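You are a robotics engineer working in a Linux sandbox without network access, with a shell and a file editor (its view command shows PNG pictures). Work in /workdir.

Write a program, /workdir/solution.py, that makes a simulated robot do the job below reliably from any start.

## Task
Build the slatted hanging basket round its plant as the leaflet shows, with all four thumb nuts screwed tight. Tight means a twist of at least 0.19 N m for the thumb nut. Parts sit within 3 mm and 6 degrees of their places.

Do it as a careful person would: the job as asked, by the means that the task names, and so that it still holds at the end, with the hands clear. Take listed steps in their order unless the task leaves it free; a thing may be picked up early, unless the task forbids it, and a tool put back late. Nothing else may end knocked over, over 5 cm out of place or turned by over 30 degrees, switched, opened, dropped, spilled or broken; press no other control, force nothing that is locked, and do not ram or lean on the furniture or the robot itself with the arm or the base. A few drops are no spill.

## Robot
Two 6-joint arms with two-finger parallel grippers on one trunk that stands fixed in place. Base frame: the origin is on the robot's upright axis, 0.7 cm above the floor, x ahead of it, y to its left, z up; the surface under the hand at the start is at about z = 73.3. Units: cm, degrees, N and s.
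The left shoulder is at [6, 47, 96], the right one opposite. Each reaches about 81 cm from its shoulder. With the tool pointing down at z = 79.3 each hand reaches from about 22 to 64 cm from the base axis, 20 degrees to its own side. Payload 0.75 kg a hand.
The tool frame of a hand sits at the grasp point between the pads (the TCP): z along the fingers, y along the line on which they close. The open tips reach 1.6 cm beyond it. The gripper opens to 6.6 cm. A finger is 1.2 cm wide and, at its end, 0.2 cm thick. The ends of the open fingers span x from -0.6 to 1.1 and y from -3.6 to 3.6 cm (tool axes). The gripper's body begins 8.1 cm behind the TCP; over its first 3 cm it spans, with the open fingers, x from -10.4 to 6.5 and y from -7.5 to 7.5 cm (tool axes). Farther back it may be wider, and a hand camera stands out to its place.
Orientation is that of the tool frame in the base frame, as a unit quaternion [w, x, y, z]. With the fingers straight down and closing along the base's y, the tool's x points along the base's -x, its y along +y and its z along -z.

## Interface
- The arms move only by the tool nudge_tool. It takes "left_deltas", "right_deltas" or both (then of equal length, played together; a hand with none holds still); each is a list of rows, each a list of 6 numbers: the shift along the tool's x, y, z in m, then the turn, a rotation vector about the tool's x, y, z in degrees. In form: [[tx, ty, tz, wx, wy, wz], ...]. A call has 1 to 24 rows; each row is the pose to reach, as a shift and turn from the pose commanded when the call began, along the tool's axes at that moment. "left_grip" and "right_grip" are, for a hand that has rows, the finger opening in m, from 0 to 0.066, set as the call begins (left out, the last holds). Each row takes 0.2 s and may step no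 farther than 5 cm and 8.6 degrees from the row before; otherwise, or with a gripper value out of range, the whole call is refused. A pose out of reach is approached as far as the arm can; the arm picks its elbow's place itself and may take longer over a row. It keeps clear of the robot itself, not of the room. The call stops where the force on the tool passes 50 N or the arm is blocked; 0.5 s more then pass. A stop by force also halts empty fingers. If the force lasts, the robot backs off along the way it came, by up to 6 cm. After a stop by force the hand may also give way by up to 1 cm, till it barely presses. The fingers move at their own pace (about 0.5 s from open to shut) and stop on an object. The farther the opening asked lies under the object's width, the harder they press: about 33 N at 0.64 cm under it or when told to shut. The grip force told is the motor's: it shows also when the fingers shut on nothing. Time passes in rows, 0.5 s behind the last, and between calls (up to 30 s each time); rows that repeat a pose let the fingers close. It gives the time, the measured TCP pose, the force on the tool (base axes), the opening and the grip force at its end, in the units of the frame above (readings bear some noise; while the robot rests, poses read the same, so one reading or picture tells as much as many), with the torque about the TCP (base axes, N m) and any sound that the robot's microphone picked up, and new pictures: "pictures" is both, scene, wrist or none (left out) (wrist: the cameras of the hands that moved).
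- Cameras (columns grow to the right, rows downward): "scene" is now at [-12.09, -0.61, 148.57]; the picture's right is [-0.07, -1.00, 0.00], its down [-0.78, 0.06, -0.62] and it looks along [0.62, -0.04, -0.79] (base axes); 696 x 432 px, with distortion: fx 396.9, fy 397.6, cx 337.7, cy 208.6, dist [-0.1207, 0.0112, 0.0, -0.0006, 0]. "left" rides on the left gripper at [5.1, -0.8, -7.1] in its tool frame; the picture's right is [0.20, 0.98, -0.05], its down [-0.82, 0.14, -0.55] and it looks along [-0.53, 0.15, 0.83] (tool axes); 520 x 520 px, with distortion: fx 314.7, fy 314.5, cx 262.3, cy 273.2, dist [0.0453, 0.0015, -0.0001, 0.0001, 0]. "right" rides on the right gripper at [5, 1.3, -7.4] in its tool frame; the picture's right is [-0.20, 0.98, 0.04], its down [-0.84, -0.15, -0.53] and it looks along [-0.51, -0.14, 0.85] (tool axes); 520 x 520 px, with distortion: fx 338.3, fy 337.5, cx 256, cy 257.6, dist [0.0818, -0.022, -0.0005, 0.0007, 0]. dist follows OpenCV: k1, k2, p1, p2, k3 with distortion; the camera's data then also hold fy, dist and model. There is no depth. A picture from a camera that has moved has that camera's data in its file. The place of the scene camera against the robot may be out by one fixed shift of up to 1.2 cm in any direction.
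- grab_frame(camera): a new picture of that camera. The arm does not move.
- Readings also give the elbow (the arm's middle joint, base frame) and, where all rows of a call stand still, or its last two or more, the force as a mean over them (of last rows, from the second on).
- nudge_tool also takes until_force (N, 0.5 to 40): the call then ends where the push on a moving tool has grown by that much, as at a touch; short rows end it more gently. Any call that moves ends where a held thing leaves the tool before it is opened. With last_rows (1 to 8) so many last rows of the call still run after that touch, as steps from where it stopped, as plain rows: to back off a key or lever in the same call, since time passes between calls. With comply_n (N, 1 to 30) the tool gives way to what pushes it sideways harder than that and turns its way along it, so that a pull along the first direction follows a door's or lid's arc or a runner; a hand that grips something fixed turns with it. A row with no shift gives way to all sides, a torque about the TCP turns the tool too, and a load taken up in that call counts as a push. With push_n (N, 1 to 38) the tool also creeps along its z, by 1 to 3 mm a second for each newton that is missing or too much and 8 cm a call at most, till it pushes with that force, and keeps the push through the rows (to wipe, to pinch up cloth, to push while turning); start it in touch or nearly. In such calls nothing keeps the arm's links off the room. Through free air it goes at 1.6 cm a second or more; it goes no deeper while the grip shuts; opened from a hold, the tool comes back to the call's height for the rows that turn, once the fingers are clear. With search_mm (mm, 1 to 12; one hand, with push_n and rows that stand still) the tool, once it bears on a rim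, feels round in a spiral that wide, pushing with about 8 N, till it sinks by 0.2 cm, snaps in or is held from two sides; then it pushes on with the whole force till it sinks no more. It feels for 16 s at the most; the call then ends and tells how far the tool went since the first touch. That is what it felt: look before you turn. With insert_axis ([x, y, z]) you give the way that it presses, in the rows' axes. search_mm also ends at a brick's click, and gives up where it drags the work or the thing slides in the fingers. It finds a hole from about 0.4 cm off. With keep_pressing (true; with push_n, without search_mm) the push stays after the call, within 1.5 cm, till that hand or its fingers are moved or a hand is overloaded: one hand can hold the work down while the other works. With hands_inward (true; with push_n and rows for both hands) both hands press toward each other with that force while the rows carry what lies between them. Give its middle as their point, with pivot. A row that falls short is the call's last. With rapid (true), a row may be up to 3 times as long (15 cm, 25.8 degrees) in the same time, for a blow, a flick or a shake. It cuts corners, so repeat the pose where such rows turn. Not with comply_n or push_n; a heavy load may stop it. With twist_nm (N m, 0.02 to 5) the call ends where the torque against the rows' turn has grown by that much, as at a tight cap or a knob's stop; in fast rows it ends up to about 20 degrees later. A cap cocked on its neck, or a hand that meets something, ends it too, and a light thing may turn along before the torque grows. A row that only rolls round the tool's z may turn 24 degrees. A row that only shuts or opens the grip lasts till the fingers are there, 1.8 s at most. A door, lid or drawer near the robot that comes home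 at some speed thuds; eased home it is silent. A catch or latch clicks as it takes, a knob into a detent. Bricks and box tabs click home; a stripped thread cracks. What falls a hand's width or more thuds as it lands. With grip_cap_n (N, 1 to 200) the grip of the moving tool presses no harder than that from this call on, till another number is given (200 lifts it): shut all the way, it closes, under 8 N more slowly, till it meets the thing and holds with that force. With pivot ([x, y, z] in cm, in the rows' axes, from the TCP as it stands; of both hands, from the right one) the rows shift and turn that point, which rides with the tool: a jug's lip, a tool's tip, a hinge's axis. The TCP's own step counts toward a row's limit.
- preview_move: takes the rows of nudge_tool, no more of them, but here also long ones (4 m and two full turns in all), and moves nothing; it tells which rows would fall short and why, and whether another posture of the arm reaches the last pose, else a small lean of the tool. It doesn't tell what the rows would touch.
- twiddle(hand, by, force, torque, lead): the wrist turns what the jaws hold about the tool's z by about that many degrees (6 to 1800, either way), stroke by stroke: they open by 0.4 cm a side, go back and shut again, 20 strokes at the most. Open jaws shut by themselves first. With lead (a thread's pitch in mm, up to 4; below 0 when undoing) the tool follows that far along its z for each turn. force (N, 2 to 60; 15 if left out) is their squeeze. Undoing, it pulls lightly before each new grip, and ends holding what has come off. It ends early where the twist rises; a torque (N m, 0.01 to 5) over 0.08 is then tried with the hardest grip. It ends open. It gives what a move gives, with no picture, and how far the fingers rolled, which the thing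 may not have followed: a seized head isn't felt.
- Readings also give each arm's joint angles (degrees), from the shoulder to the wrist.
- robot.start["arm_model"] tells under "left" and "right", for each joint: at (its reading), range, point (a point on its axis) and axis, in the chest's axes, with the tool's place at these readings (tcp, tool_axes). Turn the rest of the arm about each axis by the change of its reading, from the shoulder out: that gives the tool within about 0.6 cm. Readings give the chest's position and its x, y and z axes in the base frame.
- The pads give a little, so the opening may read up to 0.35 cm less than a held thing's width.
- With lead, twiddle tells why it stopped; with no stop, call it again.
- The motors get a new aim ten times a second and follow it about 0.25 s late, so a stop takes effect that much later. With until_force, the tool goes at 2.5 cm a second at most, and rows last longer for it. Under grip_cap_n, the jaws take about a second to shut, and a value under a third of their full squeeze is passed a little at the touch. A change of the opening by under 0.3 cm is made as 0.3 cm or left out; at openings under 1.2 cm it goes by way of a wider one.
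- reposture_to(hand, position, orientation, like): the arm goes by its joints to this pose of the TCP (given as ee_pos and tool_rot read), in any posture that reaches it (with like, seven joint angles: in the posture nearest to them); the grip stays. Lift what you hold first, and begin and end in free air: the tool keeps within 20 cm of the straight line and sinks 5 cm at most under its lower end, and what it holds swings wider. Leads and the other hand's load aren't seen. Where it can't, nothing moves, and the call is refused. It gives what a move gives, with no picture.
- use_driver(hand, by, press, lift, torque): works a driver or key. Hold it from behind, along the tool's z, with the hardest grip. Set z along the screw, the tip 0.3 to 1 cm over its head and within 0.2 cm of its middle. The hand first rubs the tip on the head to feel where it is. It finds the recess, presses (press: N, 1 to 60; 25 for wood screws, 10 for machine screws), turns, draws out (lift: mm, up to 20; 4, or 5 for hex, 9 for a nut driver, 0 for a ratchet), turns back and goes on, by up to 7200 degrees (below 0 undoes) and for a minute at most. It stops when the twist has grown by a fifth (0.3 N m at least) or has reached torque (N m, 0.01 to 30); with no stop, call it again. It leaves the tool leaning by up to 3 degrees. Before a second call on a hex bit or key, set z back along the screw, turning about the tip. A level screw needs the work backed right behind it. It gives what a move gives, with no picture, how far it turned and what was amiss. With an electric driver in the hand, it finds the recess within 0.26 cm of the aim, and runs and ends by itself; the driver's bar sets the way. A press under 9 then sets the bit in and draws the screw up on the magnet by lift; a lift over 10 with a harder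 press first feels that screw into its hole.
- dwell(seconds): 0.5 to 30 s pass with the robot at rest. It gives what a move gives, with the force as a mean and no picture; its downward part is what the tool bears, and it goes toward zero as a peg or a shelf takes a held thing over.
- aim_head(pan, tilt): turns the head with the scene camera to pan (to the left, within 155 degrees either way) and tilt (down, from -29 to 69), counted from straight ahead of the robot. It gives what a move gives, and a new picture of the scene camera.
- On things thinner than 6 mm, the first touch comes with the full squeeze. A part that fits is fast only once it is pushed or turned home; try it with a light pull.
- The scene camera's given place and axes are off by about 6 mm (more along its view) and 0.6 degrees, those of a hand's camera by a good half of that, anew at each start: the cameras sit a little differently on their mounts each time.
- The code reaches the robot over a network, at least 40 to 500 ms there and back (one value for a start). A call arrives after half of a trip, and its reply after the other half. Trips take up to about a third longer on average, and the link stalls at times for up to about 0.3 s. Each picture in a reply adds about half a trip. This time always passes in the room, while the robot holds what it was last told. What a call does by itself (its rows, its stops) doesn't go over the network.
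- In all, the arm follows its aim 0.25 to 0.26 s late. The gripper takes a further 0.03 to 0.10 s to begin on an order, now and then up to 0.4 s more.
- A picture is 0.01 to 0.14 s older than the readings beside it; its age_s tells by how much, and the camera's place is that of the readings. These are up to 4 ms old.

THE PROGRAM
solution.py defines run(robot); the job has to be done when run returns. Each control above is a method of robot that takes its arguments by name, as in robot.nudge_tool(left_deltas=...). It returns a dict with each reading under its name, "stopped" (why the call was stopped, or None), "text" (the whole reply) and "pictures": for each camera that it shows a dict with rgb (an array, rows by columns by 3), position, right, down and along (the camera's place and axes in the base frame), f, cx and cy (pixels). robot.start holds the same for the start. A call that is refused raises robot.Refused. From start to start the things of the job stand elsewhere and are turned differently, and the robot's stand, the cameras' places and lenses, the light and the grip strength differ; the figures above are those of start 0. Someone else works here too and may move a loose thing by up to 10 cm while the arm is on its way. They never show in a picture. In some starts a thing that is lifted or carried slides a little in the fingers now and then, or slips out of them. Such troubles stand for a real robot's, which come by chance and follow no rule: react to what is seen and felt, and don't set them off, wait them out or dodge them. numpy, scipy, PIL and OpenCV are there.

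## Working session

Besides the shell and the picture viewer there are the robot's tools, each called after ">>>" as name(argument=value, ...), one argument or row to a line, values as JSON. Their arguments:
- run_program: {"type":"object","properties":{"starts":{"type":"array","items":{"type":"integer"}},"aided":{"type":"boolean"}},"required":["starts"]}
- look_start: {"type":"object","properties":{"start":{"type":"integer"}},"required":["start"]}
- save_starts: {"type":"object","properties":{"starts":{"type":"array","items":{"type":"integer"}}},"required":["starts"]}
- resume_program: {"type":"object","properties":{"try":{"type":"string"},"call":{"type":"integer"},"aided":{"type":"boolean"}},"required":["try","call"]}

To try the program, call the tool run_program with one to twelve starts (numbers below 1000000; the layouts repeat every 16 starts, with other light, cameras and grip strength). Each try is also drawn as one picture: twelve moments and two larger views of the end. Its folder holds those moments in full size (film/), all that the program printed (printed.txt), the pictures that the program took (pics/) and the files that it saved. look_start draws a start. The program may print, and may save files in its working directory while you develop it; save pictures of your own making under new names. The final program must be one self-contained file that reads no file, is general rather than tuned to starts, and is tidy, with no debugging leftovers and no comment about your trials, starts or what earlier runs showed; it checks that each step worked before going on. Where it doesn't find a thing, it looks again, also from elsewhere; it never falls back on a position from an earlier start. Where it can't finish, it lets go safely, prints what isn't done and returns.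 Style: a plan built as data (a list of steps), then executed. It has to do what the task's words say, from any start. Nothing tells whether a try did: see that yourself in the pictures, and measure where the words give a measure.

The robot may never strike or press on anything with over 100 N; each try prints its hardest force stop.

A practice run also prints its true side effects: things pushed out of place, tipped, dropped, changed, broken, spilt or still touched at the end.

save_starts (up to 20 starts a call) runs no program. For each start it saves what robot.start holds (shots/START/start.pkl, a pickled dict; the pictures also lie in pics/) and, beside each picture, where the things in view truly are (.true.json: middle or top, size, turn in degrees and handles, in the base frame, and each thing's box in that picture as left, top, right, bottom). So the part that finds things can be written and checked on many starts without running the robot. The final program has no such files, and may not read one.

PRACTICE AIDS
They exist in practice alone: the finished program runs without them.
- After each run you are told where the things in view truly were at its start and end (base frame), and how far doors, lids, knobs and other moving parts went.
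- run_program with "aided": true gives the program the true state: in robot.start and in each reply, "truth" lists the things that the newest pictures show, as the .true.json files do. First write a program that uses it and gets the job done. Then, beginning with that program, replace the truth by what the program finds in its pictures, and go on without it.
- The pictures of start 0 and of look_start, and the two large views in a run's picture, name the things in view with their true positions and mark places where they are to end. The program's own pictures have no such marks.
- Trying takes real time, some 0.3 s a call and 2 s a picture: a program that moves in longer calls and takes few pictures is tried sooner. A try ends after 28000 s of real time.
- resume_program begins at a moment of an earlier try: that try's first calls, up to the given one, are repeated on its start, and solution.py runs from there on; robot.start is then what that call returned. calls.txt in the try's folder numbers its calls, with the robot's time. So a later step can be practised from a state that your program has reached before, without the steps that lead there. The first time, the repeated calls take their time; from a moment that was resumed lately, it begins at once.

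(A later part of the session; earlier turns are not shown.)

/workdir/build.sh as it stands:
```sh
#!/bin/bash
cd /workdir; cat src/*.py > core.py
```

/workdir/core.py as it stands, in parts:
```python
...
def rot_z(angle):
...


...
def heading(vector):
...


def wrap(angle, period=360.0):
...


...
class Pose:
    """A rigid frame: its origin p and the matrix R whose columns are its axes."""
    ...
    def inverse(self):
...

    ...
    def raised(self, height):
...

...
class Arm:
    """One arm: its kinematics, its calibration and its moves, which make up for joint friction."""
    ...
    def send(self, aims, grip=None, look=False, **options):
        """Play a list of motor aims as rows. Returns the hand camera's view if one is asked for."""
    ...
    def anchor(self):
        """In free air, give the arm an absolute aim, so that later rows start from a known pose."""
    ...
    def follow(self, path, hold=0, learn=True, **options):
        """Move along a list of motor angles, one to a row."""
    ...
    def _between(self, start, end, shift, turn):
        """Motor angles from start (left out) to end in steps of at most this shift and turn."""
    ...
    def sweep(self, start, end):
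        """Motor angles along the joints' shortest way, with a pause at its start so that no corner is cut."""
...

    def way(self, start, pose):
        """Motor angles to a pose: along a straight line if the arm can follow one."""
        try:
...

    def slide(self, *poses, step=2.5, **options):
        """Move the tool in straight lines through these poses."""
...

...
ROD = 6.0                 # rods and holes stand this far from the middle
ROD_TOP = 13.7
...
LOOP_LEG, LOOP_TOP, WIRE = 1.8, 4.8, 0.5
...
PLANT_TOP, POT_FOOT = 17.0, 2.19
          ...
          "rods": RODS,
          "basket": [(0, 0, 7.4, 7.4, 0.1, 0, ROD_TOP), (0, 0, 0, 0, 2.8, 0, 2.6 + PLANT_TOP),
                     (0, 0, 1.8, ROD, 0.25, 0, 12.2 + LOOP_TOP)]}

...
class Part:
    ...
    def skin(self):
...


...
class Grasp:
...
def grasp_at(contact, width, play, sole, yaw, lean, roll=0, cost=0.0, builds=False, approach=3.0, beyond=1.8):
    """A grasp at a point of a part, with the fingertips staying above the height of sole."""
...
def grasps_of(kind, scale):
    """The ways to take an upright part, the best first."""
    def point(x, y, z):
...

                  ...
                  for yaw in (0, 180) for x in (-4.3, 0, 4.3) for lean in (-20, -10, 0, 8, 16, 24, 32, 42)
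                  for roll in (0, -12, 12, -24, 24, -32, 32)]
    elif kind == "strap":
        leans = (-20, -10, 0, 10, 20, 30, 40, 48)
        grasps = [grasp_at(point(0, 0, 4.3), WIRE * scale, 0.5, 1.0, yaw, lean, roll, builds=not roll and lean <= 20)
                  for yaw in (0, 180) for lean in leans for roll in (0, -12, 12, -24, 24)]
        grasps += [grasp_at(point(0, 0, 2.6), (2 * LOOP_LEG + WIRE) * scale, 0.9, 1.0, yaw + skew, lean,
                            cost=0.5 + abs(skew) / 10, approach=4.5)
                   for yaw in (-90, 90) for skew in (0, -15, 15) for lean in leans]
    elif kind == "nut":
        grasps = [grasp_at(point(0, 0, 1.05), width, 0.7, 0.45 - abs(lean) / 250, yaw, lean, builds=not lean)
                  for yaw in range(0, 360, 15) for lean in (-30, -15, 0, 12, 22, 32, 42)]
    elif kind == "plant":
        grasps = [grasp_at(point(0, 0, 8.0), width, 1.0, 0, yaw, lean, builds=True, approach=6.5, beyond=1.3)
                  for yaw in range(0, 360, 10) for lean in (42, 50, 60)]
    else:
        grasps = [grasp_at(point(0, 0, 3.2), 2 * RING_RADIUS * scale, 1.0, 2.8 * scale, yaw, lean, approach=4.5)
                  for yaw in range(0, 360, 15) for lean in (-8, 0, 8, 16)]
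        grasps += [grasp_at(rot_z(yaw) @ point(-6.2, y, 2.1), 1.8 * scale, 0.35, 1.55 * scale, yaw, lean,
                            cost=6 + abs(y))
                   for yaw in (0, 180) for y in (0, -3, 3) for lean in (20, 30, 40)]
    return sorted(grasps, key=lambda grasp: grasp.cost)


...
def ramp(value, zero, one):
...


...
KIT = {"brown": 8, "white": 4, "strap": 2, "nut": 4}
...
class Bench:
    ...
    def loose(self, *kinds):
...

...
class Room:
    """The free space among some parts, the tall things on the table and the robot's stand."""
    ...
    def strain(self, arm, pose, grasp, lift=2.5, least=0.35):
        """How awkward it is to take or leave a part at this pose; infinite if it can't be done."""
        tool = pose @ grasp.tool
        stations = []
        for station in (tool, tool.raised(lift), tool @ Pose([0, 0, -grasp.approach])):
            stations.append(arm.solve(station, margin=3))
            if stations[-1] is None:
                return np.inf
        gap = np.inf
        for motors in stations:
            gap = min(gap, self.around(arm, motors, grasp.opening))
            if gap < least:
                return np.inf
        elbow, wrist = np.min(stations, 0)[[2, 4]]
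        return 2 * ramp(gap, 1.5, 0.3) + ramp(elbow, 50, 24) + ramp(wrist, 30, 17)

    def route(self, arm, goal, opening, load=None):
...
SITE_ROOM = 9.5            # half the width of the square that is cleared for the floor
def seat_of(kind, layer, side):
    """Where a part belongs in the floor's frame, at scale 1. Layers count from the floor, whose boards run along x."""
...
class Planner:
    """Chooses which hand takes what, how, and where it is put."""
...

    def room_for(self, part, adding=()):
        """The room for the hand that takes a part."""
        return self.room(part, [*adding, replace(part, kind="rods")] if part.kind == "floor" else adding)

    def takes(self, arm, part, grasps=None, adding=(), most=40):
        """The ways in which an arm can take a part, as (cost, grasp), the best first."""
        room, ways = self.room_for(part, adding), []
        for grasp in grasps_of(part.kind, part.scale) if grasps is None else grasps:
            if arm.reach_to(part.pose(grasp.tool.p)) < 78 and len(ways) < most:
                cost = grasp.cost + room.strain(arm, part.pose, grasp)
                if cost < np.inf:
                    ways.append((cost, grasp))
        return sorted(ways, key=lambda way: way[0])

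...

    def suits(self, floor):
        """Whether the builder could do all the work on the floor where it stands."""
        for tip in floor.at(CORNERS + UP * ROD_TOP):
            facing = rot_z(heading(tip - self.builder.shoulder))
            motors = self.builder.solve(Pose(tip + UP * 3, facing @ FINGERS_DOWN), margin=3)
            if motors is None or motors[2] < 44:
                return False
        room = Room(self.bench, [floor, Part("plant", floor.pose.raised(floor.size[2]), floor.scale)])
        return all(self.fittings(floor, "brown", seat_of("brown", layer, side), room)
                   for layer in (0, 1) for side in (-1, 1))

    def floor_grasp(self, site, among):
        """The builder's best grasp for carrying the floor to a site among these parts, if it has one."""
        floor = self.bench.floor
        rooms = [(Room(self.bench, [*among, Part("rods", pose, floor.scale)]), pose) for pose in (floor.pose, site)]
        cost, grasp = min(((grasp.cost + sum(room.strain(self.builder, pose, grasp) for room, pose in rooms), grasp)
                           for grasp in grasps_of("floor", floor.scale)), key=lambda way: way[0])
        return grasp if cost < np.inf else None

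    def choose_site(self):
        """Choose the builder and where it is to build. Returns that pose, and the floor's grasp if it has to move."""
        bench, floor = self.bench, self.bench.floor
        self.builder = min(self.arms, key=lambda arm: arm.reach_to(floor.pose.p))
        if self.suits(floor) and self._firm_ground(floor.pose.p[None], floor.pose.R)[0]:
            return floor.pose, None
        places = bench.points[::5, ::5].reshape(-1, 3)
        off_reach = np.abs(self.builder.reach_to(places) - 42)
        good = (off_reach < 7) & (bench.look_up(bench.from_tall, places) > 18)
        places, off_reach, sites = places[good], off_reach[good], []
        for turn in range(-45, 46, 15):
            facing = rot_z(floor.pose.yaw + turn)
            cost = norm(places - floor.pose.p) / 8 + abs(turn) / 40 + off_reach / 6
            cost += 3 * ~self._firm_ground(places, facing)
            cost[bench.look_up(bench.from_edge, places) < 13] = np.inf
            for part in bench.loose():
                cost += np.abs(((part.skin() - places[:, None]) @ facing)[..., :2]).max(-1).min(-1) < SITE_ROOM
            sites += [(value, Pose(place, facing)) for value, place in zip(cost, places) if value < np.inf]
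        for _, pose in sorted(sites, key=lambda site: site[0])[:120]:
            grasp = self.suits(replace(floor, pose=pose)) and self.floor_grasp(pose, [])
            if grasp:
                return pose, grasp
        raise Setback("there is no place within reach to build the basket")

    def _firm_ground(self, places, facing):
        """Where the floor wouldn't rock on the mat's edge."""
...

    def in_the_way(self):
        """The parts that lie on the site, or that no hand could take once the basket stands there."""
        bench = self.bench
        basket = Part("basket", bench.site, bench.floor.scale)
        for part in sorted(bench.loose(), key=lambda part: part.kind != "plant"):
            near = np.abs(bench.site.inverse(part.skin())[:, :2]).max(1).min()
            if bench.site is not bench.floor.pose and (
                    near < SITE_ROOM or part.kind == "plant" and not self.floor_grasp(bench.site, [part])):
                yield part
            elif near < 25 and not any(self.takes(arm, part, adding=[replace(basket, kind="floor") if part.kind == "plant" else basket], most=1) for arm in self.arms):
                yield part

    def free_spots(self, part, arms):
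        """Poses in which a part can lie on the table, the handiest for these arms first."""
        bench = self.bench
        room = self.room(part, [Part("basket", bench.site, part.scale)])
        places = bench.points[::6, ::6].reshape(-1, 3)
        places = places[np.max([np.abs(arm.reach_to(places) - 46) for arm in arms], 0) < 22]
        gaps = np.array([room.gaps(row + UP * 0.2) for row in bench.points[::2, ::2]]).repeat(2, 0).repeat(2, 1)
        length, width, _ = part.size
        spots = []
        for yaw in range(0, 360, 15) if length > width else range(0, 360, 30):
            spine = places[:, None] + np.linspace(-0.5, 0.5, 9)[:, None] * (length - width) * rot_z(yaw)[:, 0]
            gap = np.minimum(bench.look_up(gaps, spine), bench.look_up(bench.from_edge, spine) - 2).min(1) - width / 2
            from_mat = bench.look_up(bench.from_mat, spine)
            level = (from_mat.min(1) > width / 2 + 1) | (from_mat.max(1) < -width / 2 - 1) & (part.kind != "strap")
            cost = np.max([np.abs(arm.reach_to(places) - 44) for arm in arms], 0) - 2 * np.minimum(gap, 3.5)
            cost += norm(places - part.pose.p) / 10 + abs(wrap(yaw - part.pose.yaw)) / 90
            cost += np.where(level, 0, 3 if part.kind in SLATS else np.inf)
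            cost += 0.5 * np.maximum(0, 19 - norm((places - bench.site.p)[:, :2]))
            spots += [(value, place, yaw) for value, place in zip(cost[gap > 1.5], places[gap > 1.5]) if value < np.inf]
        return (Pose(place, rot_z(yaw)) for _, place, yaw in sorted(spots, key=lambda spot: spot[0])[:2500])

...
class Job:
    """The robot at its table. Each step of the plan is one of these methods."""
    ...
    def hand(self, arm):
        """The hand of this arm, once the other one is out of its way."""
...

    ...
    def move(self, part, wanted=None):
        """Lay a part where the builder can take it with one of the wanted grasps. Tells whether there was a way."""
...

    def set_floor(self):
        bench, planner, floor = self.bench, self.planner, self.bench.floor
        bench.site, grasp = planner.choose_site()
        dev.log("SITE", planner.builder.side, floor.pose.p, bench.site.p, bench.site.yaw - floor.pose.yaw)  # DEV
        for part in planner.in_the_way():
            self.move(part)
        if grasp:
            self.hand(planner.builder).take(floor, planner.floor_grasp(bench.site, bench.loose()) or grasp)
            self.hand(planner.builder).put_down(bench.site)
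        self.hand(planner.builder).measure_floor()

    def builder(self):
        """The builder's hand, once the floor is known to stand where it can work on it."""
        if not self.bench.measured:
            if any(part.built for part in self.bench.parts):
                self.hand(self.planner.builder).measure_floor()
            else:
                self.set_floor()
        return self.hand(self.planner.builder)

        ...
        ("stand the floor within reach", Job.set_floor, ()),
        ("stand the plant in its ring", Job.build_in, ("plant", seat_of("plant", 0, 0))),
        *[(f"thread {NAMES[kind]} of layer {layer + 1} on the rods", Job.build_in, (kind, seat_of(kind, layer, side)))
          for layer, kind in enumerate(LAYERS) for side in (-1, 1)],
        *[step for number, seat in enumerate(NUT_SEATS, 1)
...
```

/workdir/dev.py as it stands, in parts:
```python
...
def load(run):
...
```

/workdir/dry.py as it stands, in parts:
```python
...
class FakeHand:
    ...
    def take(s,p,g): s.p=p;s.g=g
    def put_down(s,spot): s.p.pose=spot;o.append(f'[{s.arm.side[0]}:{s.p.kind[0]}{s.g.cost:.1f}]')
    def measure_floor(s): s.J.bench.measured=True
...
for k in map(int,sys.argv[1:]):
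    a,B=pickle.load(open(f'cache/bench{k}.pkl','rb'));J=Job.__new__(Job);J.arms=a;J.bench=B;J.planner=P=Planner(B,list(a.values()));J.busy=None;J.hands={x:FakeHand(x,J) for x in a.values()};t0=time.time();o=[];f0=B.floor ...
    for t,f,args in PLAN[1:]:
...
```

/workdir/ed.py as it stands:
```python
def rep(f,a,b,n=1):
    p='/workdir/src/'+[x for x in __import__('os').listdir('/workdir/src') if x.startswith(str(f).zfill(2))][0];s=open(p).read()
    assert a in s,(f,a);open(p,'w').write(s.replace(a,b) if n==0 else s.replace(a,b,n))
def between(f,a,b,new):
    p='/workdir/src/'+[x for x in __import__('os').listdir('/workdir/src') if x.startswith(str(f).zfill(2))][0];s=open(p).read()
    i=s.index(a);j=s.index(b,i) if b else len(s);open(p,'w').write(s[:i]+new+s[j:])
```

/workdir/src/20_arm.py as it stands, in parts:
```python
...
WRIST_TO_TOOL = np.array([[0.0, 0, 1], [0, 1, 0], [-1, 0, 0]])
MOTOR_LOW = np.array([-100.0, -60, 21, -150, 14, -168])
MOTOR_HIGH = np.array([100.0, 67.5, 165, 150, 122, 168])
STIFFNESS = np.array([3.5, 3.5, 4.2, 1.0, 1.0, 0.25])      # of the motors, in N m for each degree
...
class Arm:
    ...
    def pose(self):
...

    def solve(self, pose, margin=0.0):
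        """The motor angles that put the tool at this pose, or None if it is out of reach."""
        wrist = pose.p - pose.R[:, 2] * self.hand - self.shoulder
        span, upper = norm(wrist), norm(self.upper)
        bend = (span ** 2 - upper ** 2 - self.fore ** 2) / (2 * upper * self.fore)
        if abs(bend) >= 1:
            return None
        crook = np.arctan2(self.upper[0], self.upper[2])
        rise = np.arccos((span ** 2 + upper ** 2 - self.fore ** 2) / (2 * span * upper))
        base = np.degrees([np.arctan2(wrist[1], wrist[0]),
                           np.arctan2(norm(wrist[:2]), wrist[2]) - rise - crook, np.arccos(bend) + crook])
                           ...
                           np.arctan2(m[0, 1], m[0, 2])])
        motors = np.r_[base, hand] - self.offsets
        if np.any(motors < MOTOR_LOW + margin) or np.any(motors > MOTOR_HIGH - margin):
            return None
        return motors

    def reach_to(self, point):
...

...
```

View /workdir/tmp/m.jpg

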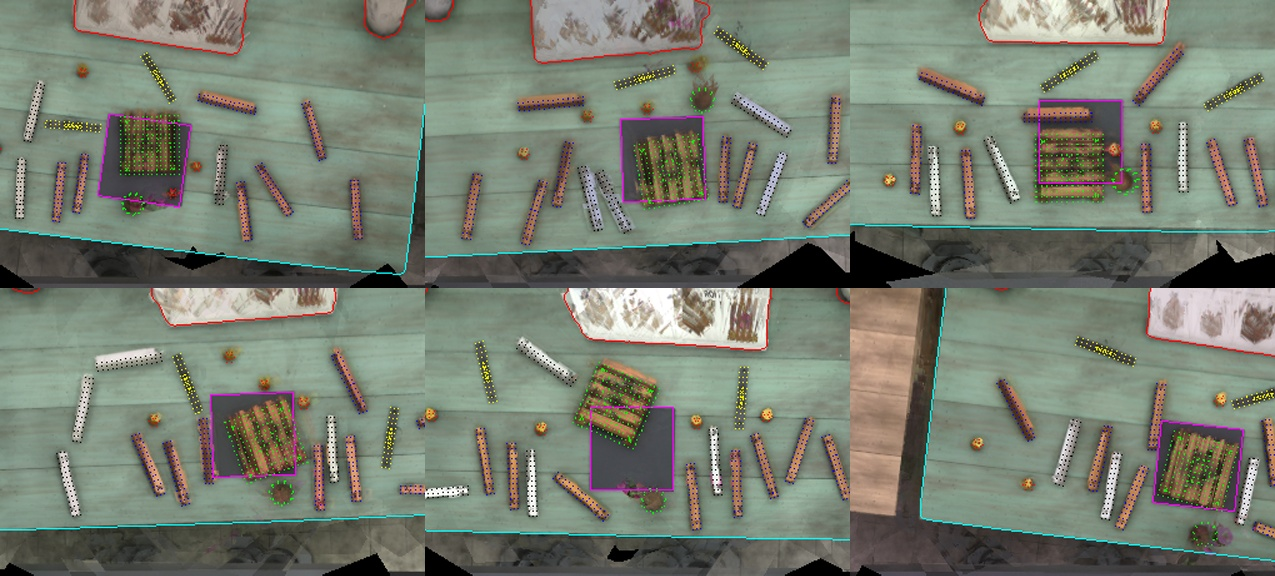

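```bash
cd /workdir && cat > t14.py <<'E'
from cv import *
for k in map(int,sys.argv[1:]):
    a,B=pickle.load(open(f'cache/bench{k}.pkl','rb'));P=Planner(B,list(a.values()))
    try: site,g=P.choose_site() if k!=2 else (Pose([35,15,B.height]),0)
    except Setback: continue
    allp=list(B.parts);fl=B.floor;pl=B.loose('plant');flat=B.loose(*KIT)
    print(k,'floor',fl.pose.p.round(),'site',site.p.round())
    for p in flat+pl:
        row=[]
        for arm in a.values():
            r=[]
            for parts in ([],flat,flat+pl,flat+[fl],[replace(fl,pose=site)],[Part('basket',site,fl.scale)]):
                B.parts=parts;w=P.takes(arm,p,most=6);r.append('%.1f'%w[0][0] if w else '-')
            row.append(r)
        if p.kind!='plant' and all(r[5]=='-' or r[1]=='-' or float(r[1])>4 for r in row) or p.kind=='plant' and all(r[3]=='-' for r in row):
            print('  ',p.kind,p.pose.p[:2].round(),*[f"{arm.side[0]} {arm.reach_to(p.pose.p):.0f} rel {wrap(p.pose.yaw-heading(p.pose.p-arm.shoulder),180):.0f}: "+' '.join(r)+' |' for arm,r in zip(a.values(),row)])
        B.parts=allp
E
python t14.py $(seq 0 14)
```

```text
0 floor [48. 10. 73.] site [40. 17. 73.]
   strap [65.  8.] l 70 rel 65: - - - - - - | r 81 rel -11: - - - - - - |
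1 floor [ 44. -17.  74.] site [ 42. -18.  74.]
2 floor [55.  0. 73.] site [35. 15. 73.]
   white [36. 21.] l 40 rel 43: -0.3 0.4 0.4 0.4 - - | r 74 rel -63: - - - - - - |
3 floor [ 45. -28.  74.] site [ 45. -28.  74.]
4 floor [ 39. -37.  75.] site [ 39. -37.  75.]
   strap [ 68. -15.] l 88 rel -65: - - - - - - | r 70 rel 42: 4.2 4.2 4.2 4.2 4.2 4.2 |
   plant [ 24. -39.] l 88 rel 78: - - - - - - | r 20 rel -24: 1.8 1.8 1.8 - - - |
5 floor [ 41. -23.  74.] site [ 41. -23.  74.]
6 floor [ 41. -17.  73.] site [ 41. -17.  73.]
   brown [ 53. -13.] l 76 rel -35: - - - - - - | r 58 rel 57: -0.3 -0.3 0.0 -0.1 -0.1 - |
7 floor [44. -2. 75.] site [ 37. -13.  75.]
   brown [ 37. -12.] l 67 rel 55: 1.6 1.6 - 2.7 - - | r 47 rel -56: -0.3 -0.3 0.0 -0.3 - - |
   white [ 37. -18.] l 72 rel 62: 4.0 4.0 - - - - | r 42 rel -46: -0.3 -0.3 -0.3 -0.3 - - |
8 floor [ 48. -16.  75.] site [ 45. -21.  75.]
   strap [ 64. -11.] l 82 rel -48: - - - - - - | r 69 rel 56: 3.4 3.4 3.4 5.7 5.9 - |
9 floor [ 42. -13.  75.] site [ 40. -16.  74.]
   strap [65. -6.] l 79 rel -32: - - - - - - | r 71 rel 71: - - - - - - |
   nut [57. -7.] l 74 rel 47: - - - - - - | r 65 rel -38: 0.7 0.7 0.7 1.4 0.7 - |
10 floor [35. -5. 74.] site [ 39. -25.  74.]
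   brown [ 37. -21.] l 74 rel 53: - - - - - - | r 41 rel -52: -0.3 -0.3 -0.3 -0.3 - - |
   nut [ 47. -26.] l 84 rel 60: - - - - - - | r 46 rel -27: 0.0 0.0 0.0 0.0 - - |
11 floor [43. -7. 75.] site [ 46. -39.  75.]
   white [ 45. -34.] l 90 rel 64: - - - - - - | r 42 rel -18: -0.3 -0.3 -0.3 -0.3 - - |
   strap [66. -6.] l 80 rel -17: - - - - - - | r 72 rel 88: - - - - - - |
12 floor [ 44. -14.  74.] site [ 40. -16.  74.]
   nut [55. -6.] l 72 rel 48: - - - - - - | r 63 rel -40: 0.7 1.3 1.3 1.9 1.0 - |
13 floor [ 46. -18.  74.] site [ 43. -19.  74.]
   strap [60.  1.] l 71 rel 62: - - - - - - | r 73 rel -20: - - - - - - |
   nut [ 60. -17.] l 84 rel 50: - - - - - - | r 62 rel -29: 0.4 0.4 0.4 2.0 0.4 - |
   nut [67. -9.] l 82 rel 43: - - - - - - | r 72 rel -32: - - - - - - |
14 floor [ 49. -38.  75.] site [ 49. -38.  75.]
   nut [ 67. -32.] l 99 rel 52: - - - - - - | r 63 rel -14: 1.0 1.0 1.0 2.9 2.9 - |
```

```bash
cd /workdir && cat > t15.py <<'E'
import json,glob,numpy as np,os
S=sorted(map(int,os.listdir('shots')),key=lambda s:(s%16,s))
for s in S:
    T=max((json.load(open(f))['things'] for f in glob.glob(f'shots/{s}/pics/*.true.json')),key=len)
    o=[]
    for t in T:
        p=np.array(t['centre']);r=min(np.hypot(p[0]-6,p[1]-y) for y in(47,-47));n=t['name'].split()[-1][:5]
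        if n in('floor','calib') or r>66: o.append(f"{n} {p[0]:.0f},{p[1]:.0f} r{r:.1f}"+(f" y{t['yaw']:.0f}" if n!='calib' else ''))
    print(s,'z',min(t['foot_top_z'][0] for t in T),' | '.join(o))
E
python t15.py
```

```text
0 z 73.2 floor 48,10 r56.0 y-89 | calib 34,14 r42.6 | strap 64,8 r70.3 y32
16 z 73.2 floor 48,10 r56.0 y-89 | calib 34,14 r42.6 | strap 64,8 r70.3 y32
32 z 73.2 floor 48,10 r56.0 y-89 | calib 34,14 r42.6 | strap 64,8 r70.3 y32
48 z 73.2 floor 48,10 r56.0 y-89 | calib 34,14 r42.6 | strap 64,8 r70.3 y32
1600 z 73.2 floor 48,10 r56.0 y-89 | calib 33,14 r42.6 | strap 64,8 r70.3 y32
999984 z 73.2 floor 48,10 r56.0 y-89 | calib 34,14 r42.6 | strap 64,8 r70.3 y32
1 z 73.8 floor 44,-17 r48.2 y-96 | calib 43,-4 r56.8
17 z 73.8 floor 44,-17 r48.2 y-96 | calib 43,-4 r56.7
2 z 73.5 floor 56,1 r67.9 y-23 | calib 33,-8 r46.9 | slat 66,17 r66.5 y-125
18 z 73.5 floor 56,1 r67.9 y-23 | calib 33,-8 r46.9 | slat 66,17 r66.5 y-125
3 z 73.7 floor 46,-28 r44.2 y-92 | calib 62,-19 r62.6 | slat 61,6 r68.3 y-89 | strap 60,-9 r66.5 y53
19 z 73.7 floor 46,-28 r44.2 y-92 | calib 62,-19 r62.6 | slat 61,6 r68.3 y-89 | strap 60,-9 r66.5 y53
4 z 74.2 floor 40,-37 r35.0 y-105 | calib 24,-37 r20.7 | strap 68,-15 r70.1 y-110
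20 z 74.2 floor 40,-37 r35.0 y-105 | calib 24,-37 r20.7 | strap 68,-15 r70.1 y-110
5 z 73.3 floor 41,-23 r42.3 y-87 | calib 28,-19 r35.8
21 z 73.3 floor 41,-23 r42.3 y-87 | calib 28,-19 r35.8
6 z 73.1 floor 41,-17 r45.7 y-61 | calib 55,-24 r53.7 | strap 58,4 r67.4 y-88
22 z 73.1 floor 41,-17 r45.7 y-61 | calib 55,-24 r53.7 | strap 58,4 r67.4 y-88
7 z 74.4 floor 44,-2 r58.3 y172 | calib 31,-5 r48.6
23 z 74.4 floor 44,-2 r58.3 y172 | calib 31,-5 r48.6
8 z 74.5 floor 48,-16 r51.9 y-74 | calib 35,-11 r45.8 | strap 64,-11 r68.6 y88
24 z 74.5 floor 48,-16 r51.9 y-74 | calib 35,-11 r45.8 | strap 64,-11 r68.7 y88
9 z 74.7 floor 42,-13 r49.5 y-81 | calib 59,-20 r59.3 | strap 65,-7 r71.2 y105 | strap 72,-30 r67.7 y54
25 z 74.7 floor 42,-13 r49.5 y-81 | calib 59,-20 r59.3 | strap 65,-7 r71.2 y105 | strap 72,-30 r67.7 y54
10 z 74.7 floor 35,-5 r51.3 y1 | calib 63,-1 r73.0
26 z 74.7 floor 35,-5 r51.3 y1 | calib 63,-1 r73.0
11 z 74.7 floor 42,-7 r54.0 y0 | calib 39,-20 r42.4 | strap 65,-7 r71.4 y-59
27 z 74.7 floor 42,-7 r54.0 y0 | calib 39,-20 r42.4 | strap 65,-7 r71.4 y-59
12 z 73.4 floor 43,-15 r49.1 y-79 | calib 30,5 r48.7
28 z 73.4 floor 43,-15 r49.1 y-79 | calib 30,5 r48.7
13 z 74.1 floor 46,-18 r49.8 y110 | calib 34,-22 r37.8 | slat 65,15 r67.3 y-81 | strap 60,1 r71.1 y-158
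29 z 74.1 floor 46,-18 r49.8 y110 | calib 34,-22 r37.8 | slat 65,15 r67.3 y-81 | strap 60,1 r71.1 y-158
14 z 74.7 floor 49,-38 r43.7 y-101 | calib 36,-28 r35.1
30 z 74.7 floor 49,-38 r43.8 y-101 | calib 36,-28 r35.2
15 z 74.6 floor 46,-30 r43.9 y-100 | calib 34,-31 r32.6 | strap 60,-7 r66.8 y-80
31 z 74.6 floor 46,-30 r43.9 y-100 | calib 34,-31 r32.6 | strap 60,-7 r66.8 y-80
```

```bash
cd /workdir && cat > solution.py <<'E'
import sys; sys.path.insert(0,'/workdir')
from core import *
def run(robot):
    a=Arm(robot,'right');a.slide(a.pose.raised(6));a.anchor()
    a.follow(a.sweep(a.motors,np.array([20,50,40,0,30,0.]))[1:],hold=2)
    for q in ([20,66,30,0,20,0],[20,68,30,0,20,0],[20,69,30,0,12,0],[20,69.8,30,0,8,0],[20,69.8,30,15,5,-15],[20,64,22,30,5,-30],[20,60,15,0,20,0],[20,50,40,0,30,0]):
        try: a.send(a._between(a.aim,np.array(q,float),3,6)+[np.array(q,float)]*2)
        except Setback as e: print(e)
        print(q,np.round(a.motors-q,1))
E
```

```text
(no output)
```

>>> run_program(
  starts=[0],
)

```text
start 0: the program ran to its end; ended at 20 s after 11 calls; force stops 0; side effects: none; picture: runs/022_start0/film.png
truly, at the start (base frame, cm): slatted basket floor middle [48.2, 10.2, 79.8], turned -89.0 degrees; potted calibrachoa middle [33.5, 14.4, 81.3], turned 159.0 degrees; brown slat middle [39.0, 26.7, 74.0], turned -9.0 degrees; brown slat middle [58.1, -8.2, 74.0], turned -104.0 degrees; brown slat middle [37.6, -19.4, 74.0], turned 33.0 degrees; brown slat middle [32.4, -12.4, 74.0], turned -172.0 degrees; white slat middle [37.7, 41.1, 74.0], turned -3.0 degrees; white slat middle [41.2, -6.8, 74.0], turned 175.0 degrees; white slat middle [56.0, 37.8, 74.0], turned -13.0 degrees; white slat middle [42.5,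 58.4, 74.0], turned 103.0 degrees; brown slat middle [53.7, 55.0, 74.0], turned -21.0 degrees; brown slat middle [36.9, 31.9, 74.0], turned -6.0 degrees; brown slat middle [32.8, -39.2, 74.0], turned -176.0 degrees; brown slat middle [51.6, -29.1, 74.0], turned 17.0 degrees; hanger strap middle [52.8, 28.6, 75.5], turned -95.0 degrees; hanger strap middle [64.5, 8.1, 75.5], turned 32.0 degrees
truly, at the end (base frame, cm): slatted basket floor middle [48.2, 10.2, 79.8], turned -89.0 degrees; potted calibrachoa middle [33.5, 14.4, 81.3], turned 159.0 degrees; brown slat middle [39.0, 26.7, 74.0], turned -9.0 degrees; brown slat middle [58.1, -8.2, 74.0], turned -104.0 degrees; brown slat middle [37.6, -19.4, 74.0], turned 33.0 degrees; brown slat middle [32.4, -12.4, 74.0], turned -172.0 degrees; white slat middle [37.7, 41.1, 74.0], turned -3.0 degrees; white slat middle [41.2, -6.8, 74.0], turned 175.0 degrees; white slat middle [56.0, 37.8, 74.0], turned -13.0 degrees; white slat middle [42.5, 58.4, 74.0], turned 103.0 degrees; brown slat middle [53.7, 55.0, 74.0], turned -21.0 degrees; brown slat middle [36.9, 31.9, 74.0], turned -6.0 degrees; brown slat middle [32.8, -39.2, 74.0], turned -176.0 degrees; brown slat middle [51.6, -29.1, 74.0], turned 17.0 degrees; hanger strap middle [52.8, 28.6, 75.5], turned -95.0 degrees; hanger strap middle [64.5, 8.1, 75.5], turned 32.0 degrees
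[20, 66, 30, 0, 20, 0] [ 0.4  0.3  1.5 -0.9  0.1  0.9]
[20, 68, 30, 0, 20, 0] [ 0.2 -0.1  1.6  0.  -0.9  0. ]
[20, 69, 30, 0, 12, 0] [ 0.2  0.4  1.3 -1.1  0.4  1.1]
[20, 69.8, 30, 0, 8, 0] [ 0.2  0.   1.3  0.6 -0.2 -0.4]
[20, 69.8, 30, 15, 5, -15] [ 0.1  0.3  1.2  4.1  0.1 -4.1]
[20, 64, 22, 30, 5, -30] [ 0.   1.9  4.   9.3 -1.2 -9.6]
[20, 60, 15, 0, 20, 0] [-0.   3.4 -1.8 -0.   1.6  0. ]
[20, 50, 40, 0, 30, 0] [-0.   3.4 -0.   0.3 -0.3 -0.4]
```

```bash
cd /workdir && python - <<'E'
from ed import *
rep(20,"[-100.0, -60, 21, -150, 14, -168]","[-100.0, -60, 24, -150, 8, -168]")
rep(20,"[100.0, 67.5, 165,","[100.0, 69.3, 165,")
rep(20,"        motors = np.r_[base, hand] - self.offsets\n","        motors, margin = np.r_[base, hand] - self.offsets, margin * np.array([1, 0.5, 0.7, 1, 1.5, 1])\n")
rep(60,'''        elbow, wrist = np.min(stations, 0)[[2, 4]]
        return 2 * ramp(gap, 1.5, 0.3) + ramp(elbow, 50, 24) + ramp(wrist, 30, 17)
''','''        elbow, wrist = np.min(stations, 0)[[2, 4]]
        return 2 * ramp(gap, 1.5, 0.3) + ramp(stations[0][1], 64, 68) + ramp(elbow, 50, 26) + 1.5 * ramp(wrist, 30, 12)
''')
rep(40,'''for skew in (0, -15, 15) for lean in leans]
''','''for skew in (0, -15, 15) for lean in leans]
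        grasps += [grasp_at(point(x, 0, 2.0), WIRE * scale, 0.45, 0.6, yaw + skew, lean,
                            cost=3 + abs(skew) / 40, beyond=0.9)
                   for x in (-LOOP_LEG, LOOP_LEG) for yaw in (-90, 90) for skew in range(-40, 41, 10) for lean in (40, 48)]
''')
rep(40,'''for lean in (-30, -15, 0, 12, 22, 32, 42)]
''','''for lean in (-30, -15, 0, 12, 22, 32, 42)]
        grasps += [grasp_at(point(0, 0, 1.15), width, 0.7, 0, yaw, lean, cost=1, beyond=0.45)
                   for yaw in range(0, 360, 10) for lean in (44, 50)]
''')
between(40,"        grasps += [grasp_at(rot_z(yaw) @ point(-6.2","    return sorted(grasps",'''        grasps += [grasp_at(point(x, y, 11.5), 0.6 * scale, 0.8, 0, yaw, lean, cost=5, approach=5.5, beyond=2.2)
                   for x, y, _ in CORNERS for yaw in range(0, 360, 20) for lean in (0, 15, 25)]
''')
rep(40,'"basket": [(0, 0, 7.4, 7.4, 0.1, 0, ROD_TOP), (0, 0, 0, 0, 2.8, 0, 2.6 + PLANT_TOP),\n                     (0, 0, 1.8, ROD, 0.25,','"basket": [(0, 0, 7.4, 7.4, 1, 0, ROD_TOP + 0.5), (0, 0, 0, 0, 3.8, 0, 3 + PLANT_TOP),\n                     (0, 0, 1.8, ROD, 1.2,')
between(70,"    def floor_grasp(","        places = bench.points[::5",'''    def within_reach(self, part, among):
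        """Whether a hand could take a part if only these things stood round it."""
        room = Room(self.bench, [other for other in among if other is not part])
        return any(room.strain(arm, part.pose, grasp) < np.inf for grasp in grasps_of(part.kind, part.scale)
                   for arm in self.arms if arm.reach_to(part.pose(grasp.tool.p)) < 78)

    def floor_grasp(self, site, among):
        """The builder's best grasp for carrying the floor to a site among these parts, if it has one."""
        floor = self.bench.floor
        ways = [(grasp.cost, grasp) for grasp in grasps_of("floor", floor.scale)]
        for pose in (floor.pose, site):
            room = Room(self.bench, [*among, Part("rods", pose, floor.scale)])
            ways = [(cost + room.strain(self.builder, pose, grasp), grasp) for cost, grasp in ways if cost < np.inf]
        cost, grasp = min(ways, key=lambda way: way[0], default=(np.inf, None))
        return grasp if cost < np.inf else None

    def choose_site(self):
        """Choose the builder and where it is to build. Returns that pose, and the floor's grasp if it has to move."""
        bench, floor = self.bench, self.bench.floor
        self.builder = min(self.arms, key=lambda arm: arm.reach_to(floor.pose.p))
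        hemmed_in = [part for part in bench.loose() if not self.within_reach(part, [floor]) and self.within_reach(part, [])]
        if not hemmed_in and self.suits(floor) and self._firm_ground(floor.pose.p[None], floor.pose.R)[0]:
            return floor.pose, None
''')
rep(70,'''[:120]:
            grasp = self.suits(replace(floor, pose=pose)) and self.floor_grasp(pose, [])
            if grasp:
                return pose, grasp
''','''[:300]:
            there = replace(floor, pose=pose)
            if (self.suits(there, spare=5) and self.floor_grasp(pose, [])
                    and all(self.within_reach(part, [replace(there, scale=floor.scale * 1.15)]) for part in hemmed_in)):
                return pose, self.floor_grasp(pose, [])
''')
rep(70,"def suits(self, floor):","def suits(self, floor, spare=0):")
rep(70,"motors[2] < 44:","motors[2] < 42 + spare:")
between(70,"    def in_the_way(","    def free_spots(",'''    def in_the_way(self):
        """The parts that lie on the site, or that no hand could take once the basket stands there."""
        bench = self.bench
        basket = Part("basket", bench.site, bench.floor.scale)
        for part in sorted(bench.loose(), key=lambda part: part.kind != "plant"):
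            near = np.abs(bench.site.inverse(part.skin())[:, :2]).max(1).min()
            if not bench.measured and bench.site is not bench.floor.pose and (
                    near < SITE_ROOM or part.kind == "plant" and not self.floor_grasp(bench.site, [part])):
                yield part
            elif not self.within_reach(part, [replace(basket, kind="floor") if part.kind == "plant" else basket]):
                yield part

''')
between(90,"    def set_floor(","    def builder(",'''    def make_room(self):
        for part in self.planner.in_the_way():
            self.move(part)

    def set_floor(self):
        bench, planner = self.bench, self.planner
        bench.site, grasp = planner.choose_site()
        dev.log("SITE", planner.builder.side, bench.floor.pose.p, bench.site.p, bench.site.yaw - bench.floor.pose.yaw)  # DEV
        self.make_room()
        if grasp:
            self.hand(planner.builder).take(bench.floor, planner.floor_grasp(bench.site, bench.loose()) or grasp)
            self.hand(planner.builder).put_down(bench.site)
        self.hand(planner.builder).measure_floor()
        self.make_room()

''')
rep(90,'''seat_of("plant", 0, 0))),
''','''seat_of("plant", 0, 0))),
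        ("fetch what the basket would put out of reach", Job.make_room, ()),
''')
rep(70,'''    def room_for(self, part, adding=()):
        """The room for the hand that takes a part."""
        return self.room(part, [*adding, replace(part, kind="rods")] if part.kind == "floor" else adding)

    def takes(self, arm, part, grasps=None, adding=(), most=40):''','''    def room_for(self, part):
        """The room for the hand that takes a part."""
        return self.room(part, [replace(part, kind="rods")] * (part.kind == "floor"))

    def takes(self, arm, part, grasps=None, most=40):''')
rep(70,"self.room_for(part, adding)","self.room_for(part)")
E
./build.sh; (python dry.py 0 1 2 3 4 5 6 7 > tmp/a.txt & python dry.py 8 9 10 11 12 13 14 > tmp/b.txt; wait; cat tmp/a.txt tmp/b.txt | sed -E 's/ [bwn]-?0\.[0-9](\/[01]\.[0-9])?//g; s/ 320//g')
```

```text
0 left 56->46 by 10 mat -5 [l:p1.4] [l:b-0.3] [l:f0.0] p1.4 [r:b-0.3] [l:w0.0] [r:b-0.3] [r:b0.0] [r:b-0.3] [r:b0.0] s0.3 [l:s2.1] s0.3 [l:n0.7] [l:n0.4] [l:n0.7] 8s
1 right 48->45 by 3 mat -8 [r:f0.0] p1.4/3.5/2.1 [r:b-0.3]/2.1 [l:w-0.3] [r:b0.0] [l:b-0.3] [l:b-0.3] [l:b-0.3] s0.0 s0.7 [l:n1.4] [l:n0.0] 8s
2 left 68->46 by 22 mat 7 [l:b-0.3] [l:w-0.3] [l:f5.5] p1.4/3.5 [l:b0.0] [r:b-0.3] [l:w3.0] [r:w-0.3] [r:b-0.3] [r:b0.0] [r:b-0.3] [r:b-0.3] s0.3 [r:s0.0] s0.3 [l:n1.0] [r:n0.0] [r:n0.0] 7s
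3 right 44->44 by 0 mat -9 p1.4/2.1 [r:b0.0] [r:b0.0] [r:w0.0] [r:w0.9]/3.5 [r:b0.0] [l:b-0.3] [l:b2.4] s0.0 s0.7 [r:n1.1] 6s
4 right 35->40 by 6 mat -5 [r:n0.0] [r:f0.0] p1.4 [r:w0.0] [r:b1.2] s0.0 [r:s4.8] s0.0 [l:n0.0] 8s
5 right 42->42 by 0 mat -6 [r:n0.4] p1.4/2.1/2.8 [r:b0.0] [r:b0.0]/2.8 [l:w-0.3] [r:b0.0] [r:b-0.3] [l:b-0.3] [l:b-0.3] s0.0 [l:s1.0] s0.0 [r:n0.4] 5s
6 right 46->46 by 0 mat -9 [r:b0.0] p1.4/2.1 [r:b0.0] [r:b1.2] [r:w1.5]/3.5 [l:b-0.3]/3.5 [l:b-0.3] [l:b-0.3] s0.0 [l:s2.5] s0.3 [l:n0.4] [l:n0.0] 5s
7 right 59->46 by 12 mat 5 [r:p1.4] [r:b-0.3] [r:w-0.3] [r:f0.3] p1.4 [l:w-0.3] [l:w0.0] [l:w0.0] [l:b-0.3] [l:b1.2] [l:b-0.3] s0.0 [l:s0.0] s0.0 [r:n1.4] [l:n0.0] [l:n0.4] 7s
8 right 52->47 by 5 mat -5 [r:s3.7] [r:f0.0] p1.4 [l:w-0.3] [r:b1.2] [l:b-0.3] [l:b-0.3] s0.0 [l:s0.0] s0.0 [r:n0.7] [r:n0.7] [r:n1.1] 7s
9 right 50->46 by 3 mat -5 [r:b-0.3] [r:f0.0] [r:n0.7] p1.4 [l:b-0.3] [l:b-0.3] [l:b-0.3] [l:b0.0] [r:s1.6] s0.0 [r:s5.1] s0.0 [r:n1.4] [l:n0.7] [l:n0.0] 8s
10 right 51->40 by 20 mat 10 [r:b-0.3] [r:b-0.3] [r:n0.0] [r:f0.0] p1.4/2.8 [l:w-0.3] [l:b-0.3] [l:b-0.3] [l:b-0.3] s0.3 [l:s0.0] s0.0 [r:n1.0] [l:n1.4] [l:n0.0] 8s
11 right 55->41 by 32 mat 19 [r:b-0.3] [r:w-0.3] [r:f0.0] p1.4/3.5/2.1 [l:w-0.3] [l:b-0.3] [l:b-0.3] [l:b1.2] s0.3 [r:s2.1] s0.0 [r:n1.1] [l:n0.0] [l:n0.0] 7s
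12 right 50->46 by 3 mat -4 [r:n1.1] [r:f0.0] p1.4 [r:w1.5] [l:w-0.3]/2.8 [l:b-0.3] [l:b-0.3] [l:b-0.3] s0.3 [r:s1.2] s0.0 [r:n1.1] [r:n0.5] [r:n0.4] 9s
13 right 50->47 by 3 mat -5 [r:p1.4] [r:n0.4] [r:n1.4] [r:f0.0] p1.4 [r:w-0.3] [l:w-0.3] [l:w1.8] [l:w-0.3] s0.0 [l:s5.3] s0.0 [r:n0.5] [l:n0.4] 8s
14 right 44->44 by 0 mat -9 [r:n1.0] p1.4/2.8 [l:b0.0] s0.0 s0.7 [r:n1.0] [r:n0.7] [l:n0.0] 3s
```

```bash
cd /workdir && cat > stub.sh <<'E'
#!/bin/bash
# stub.sh [run ck [last]]
cd /workdir; ./build.sh
{ echo "import sys; sys.path.insert(0,'/workdir')"; echo "import devlog,core"; echo "core.print=lambda *a: None if a[0].startswith(('A nut','Not done')) else print(a[0][:110])"
[ -n "$1" ] && echo "devlog.RESUME=('$1',$2)"; [ -n "$3" ] && echo "devlog.LAST=$3"; echo "def run(robot): core.run(robot)"; } > solution.py
E
chmod +x stub.sh; ./stub.sh
```

```text
(no output)
```

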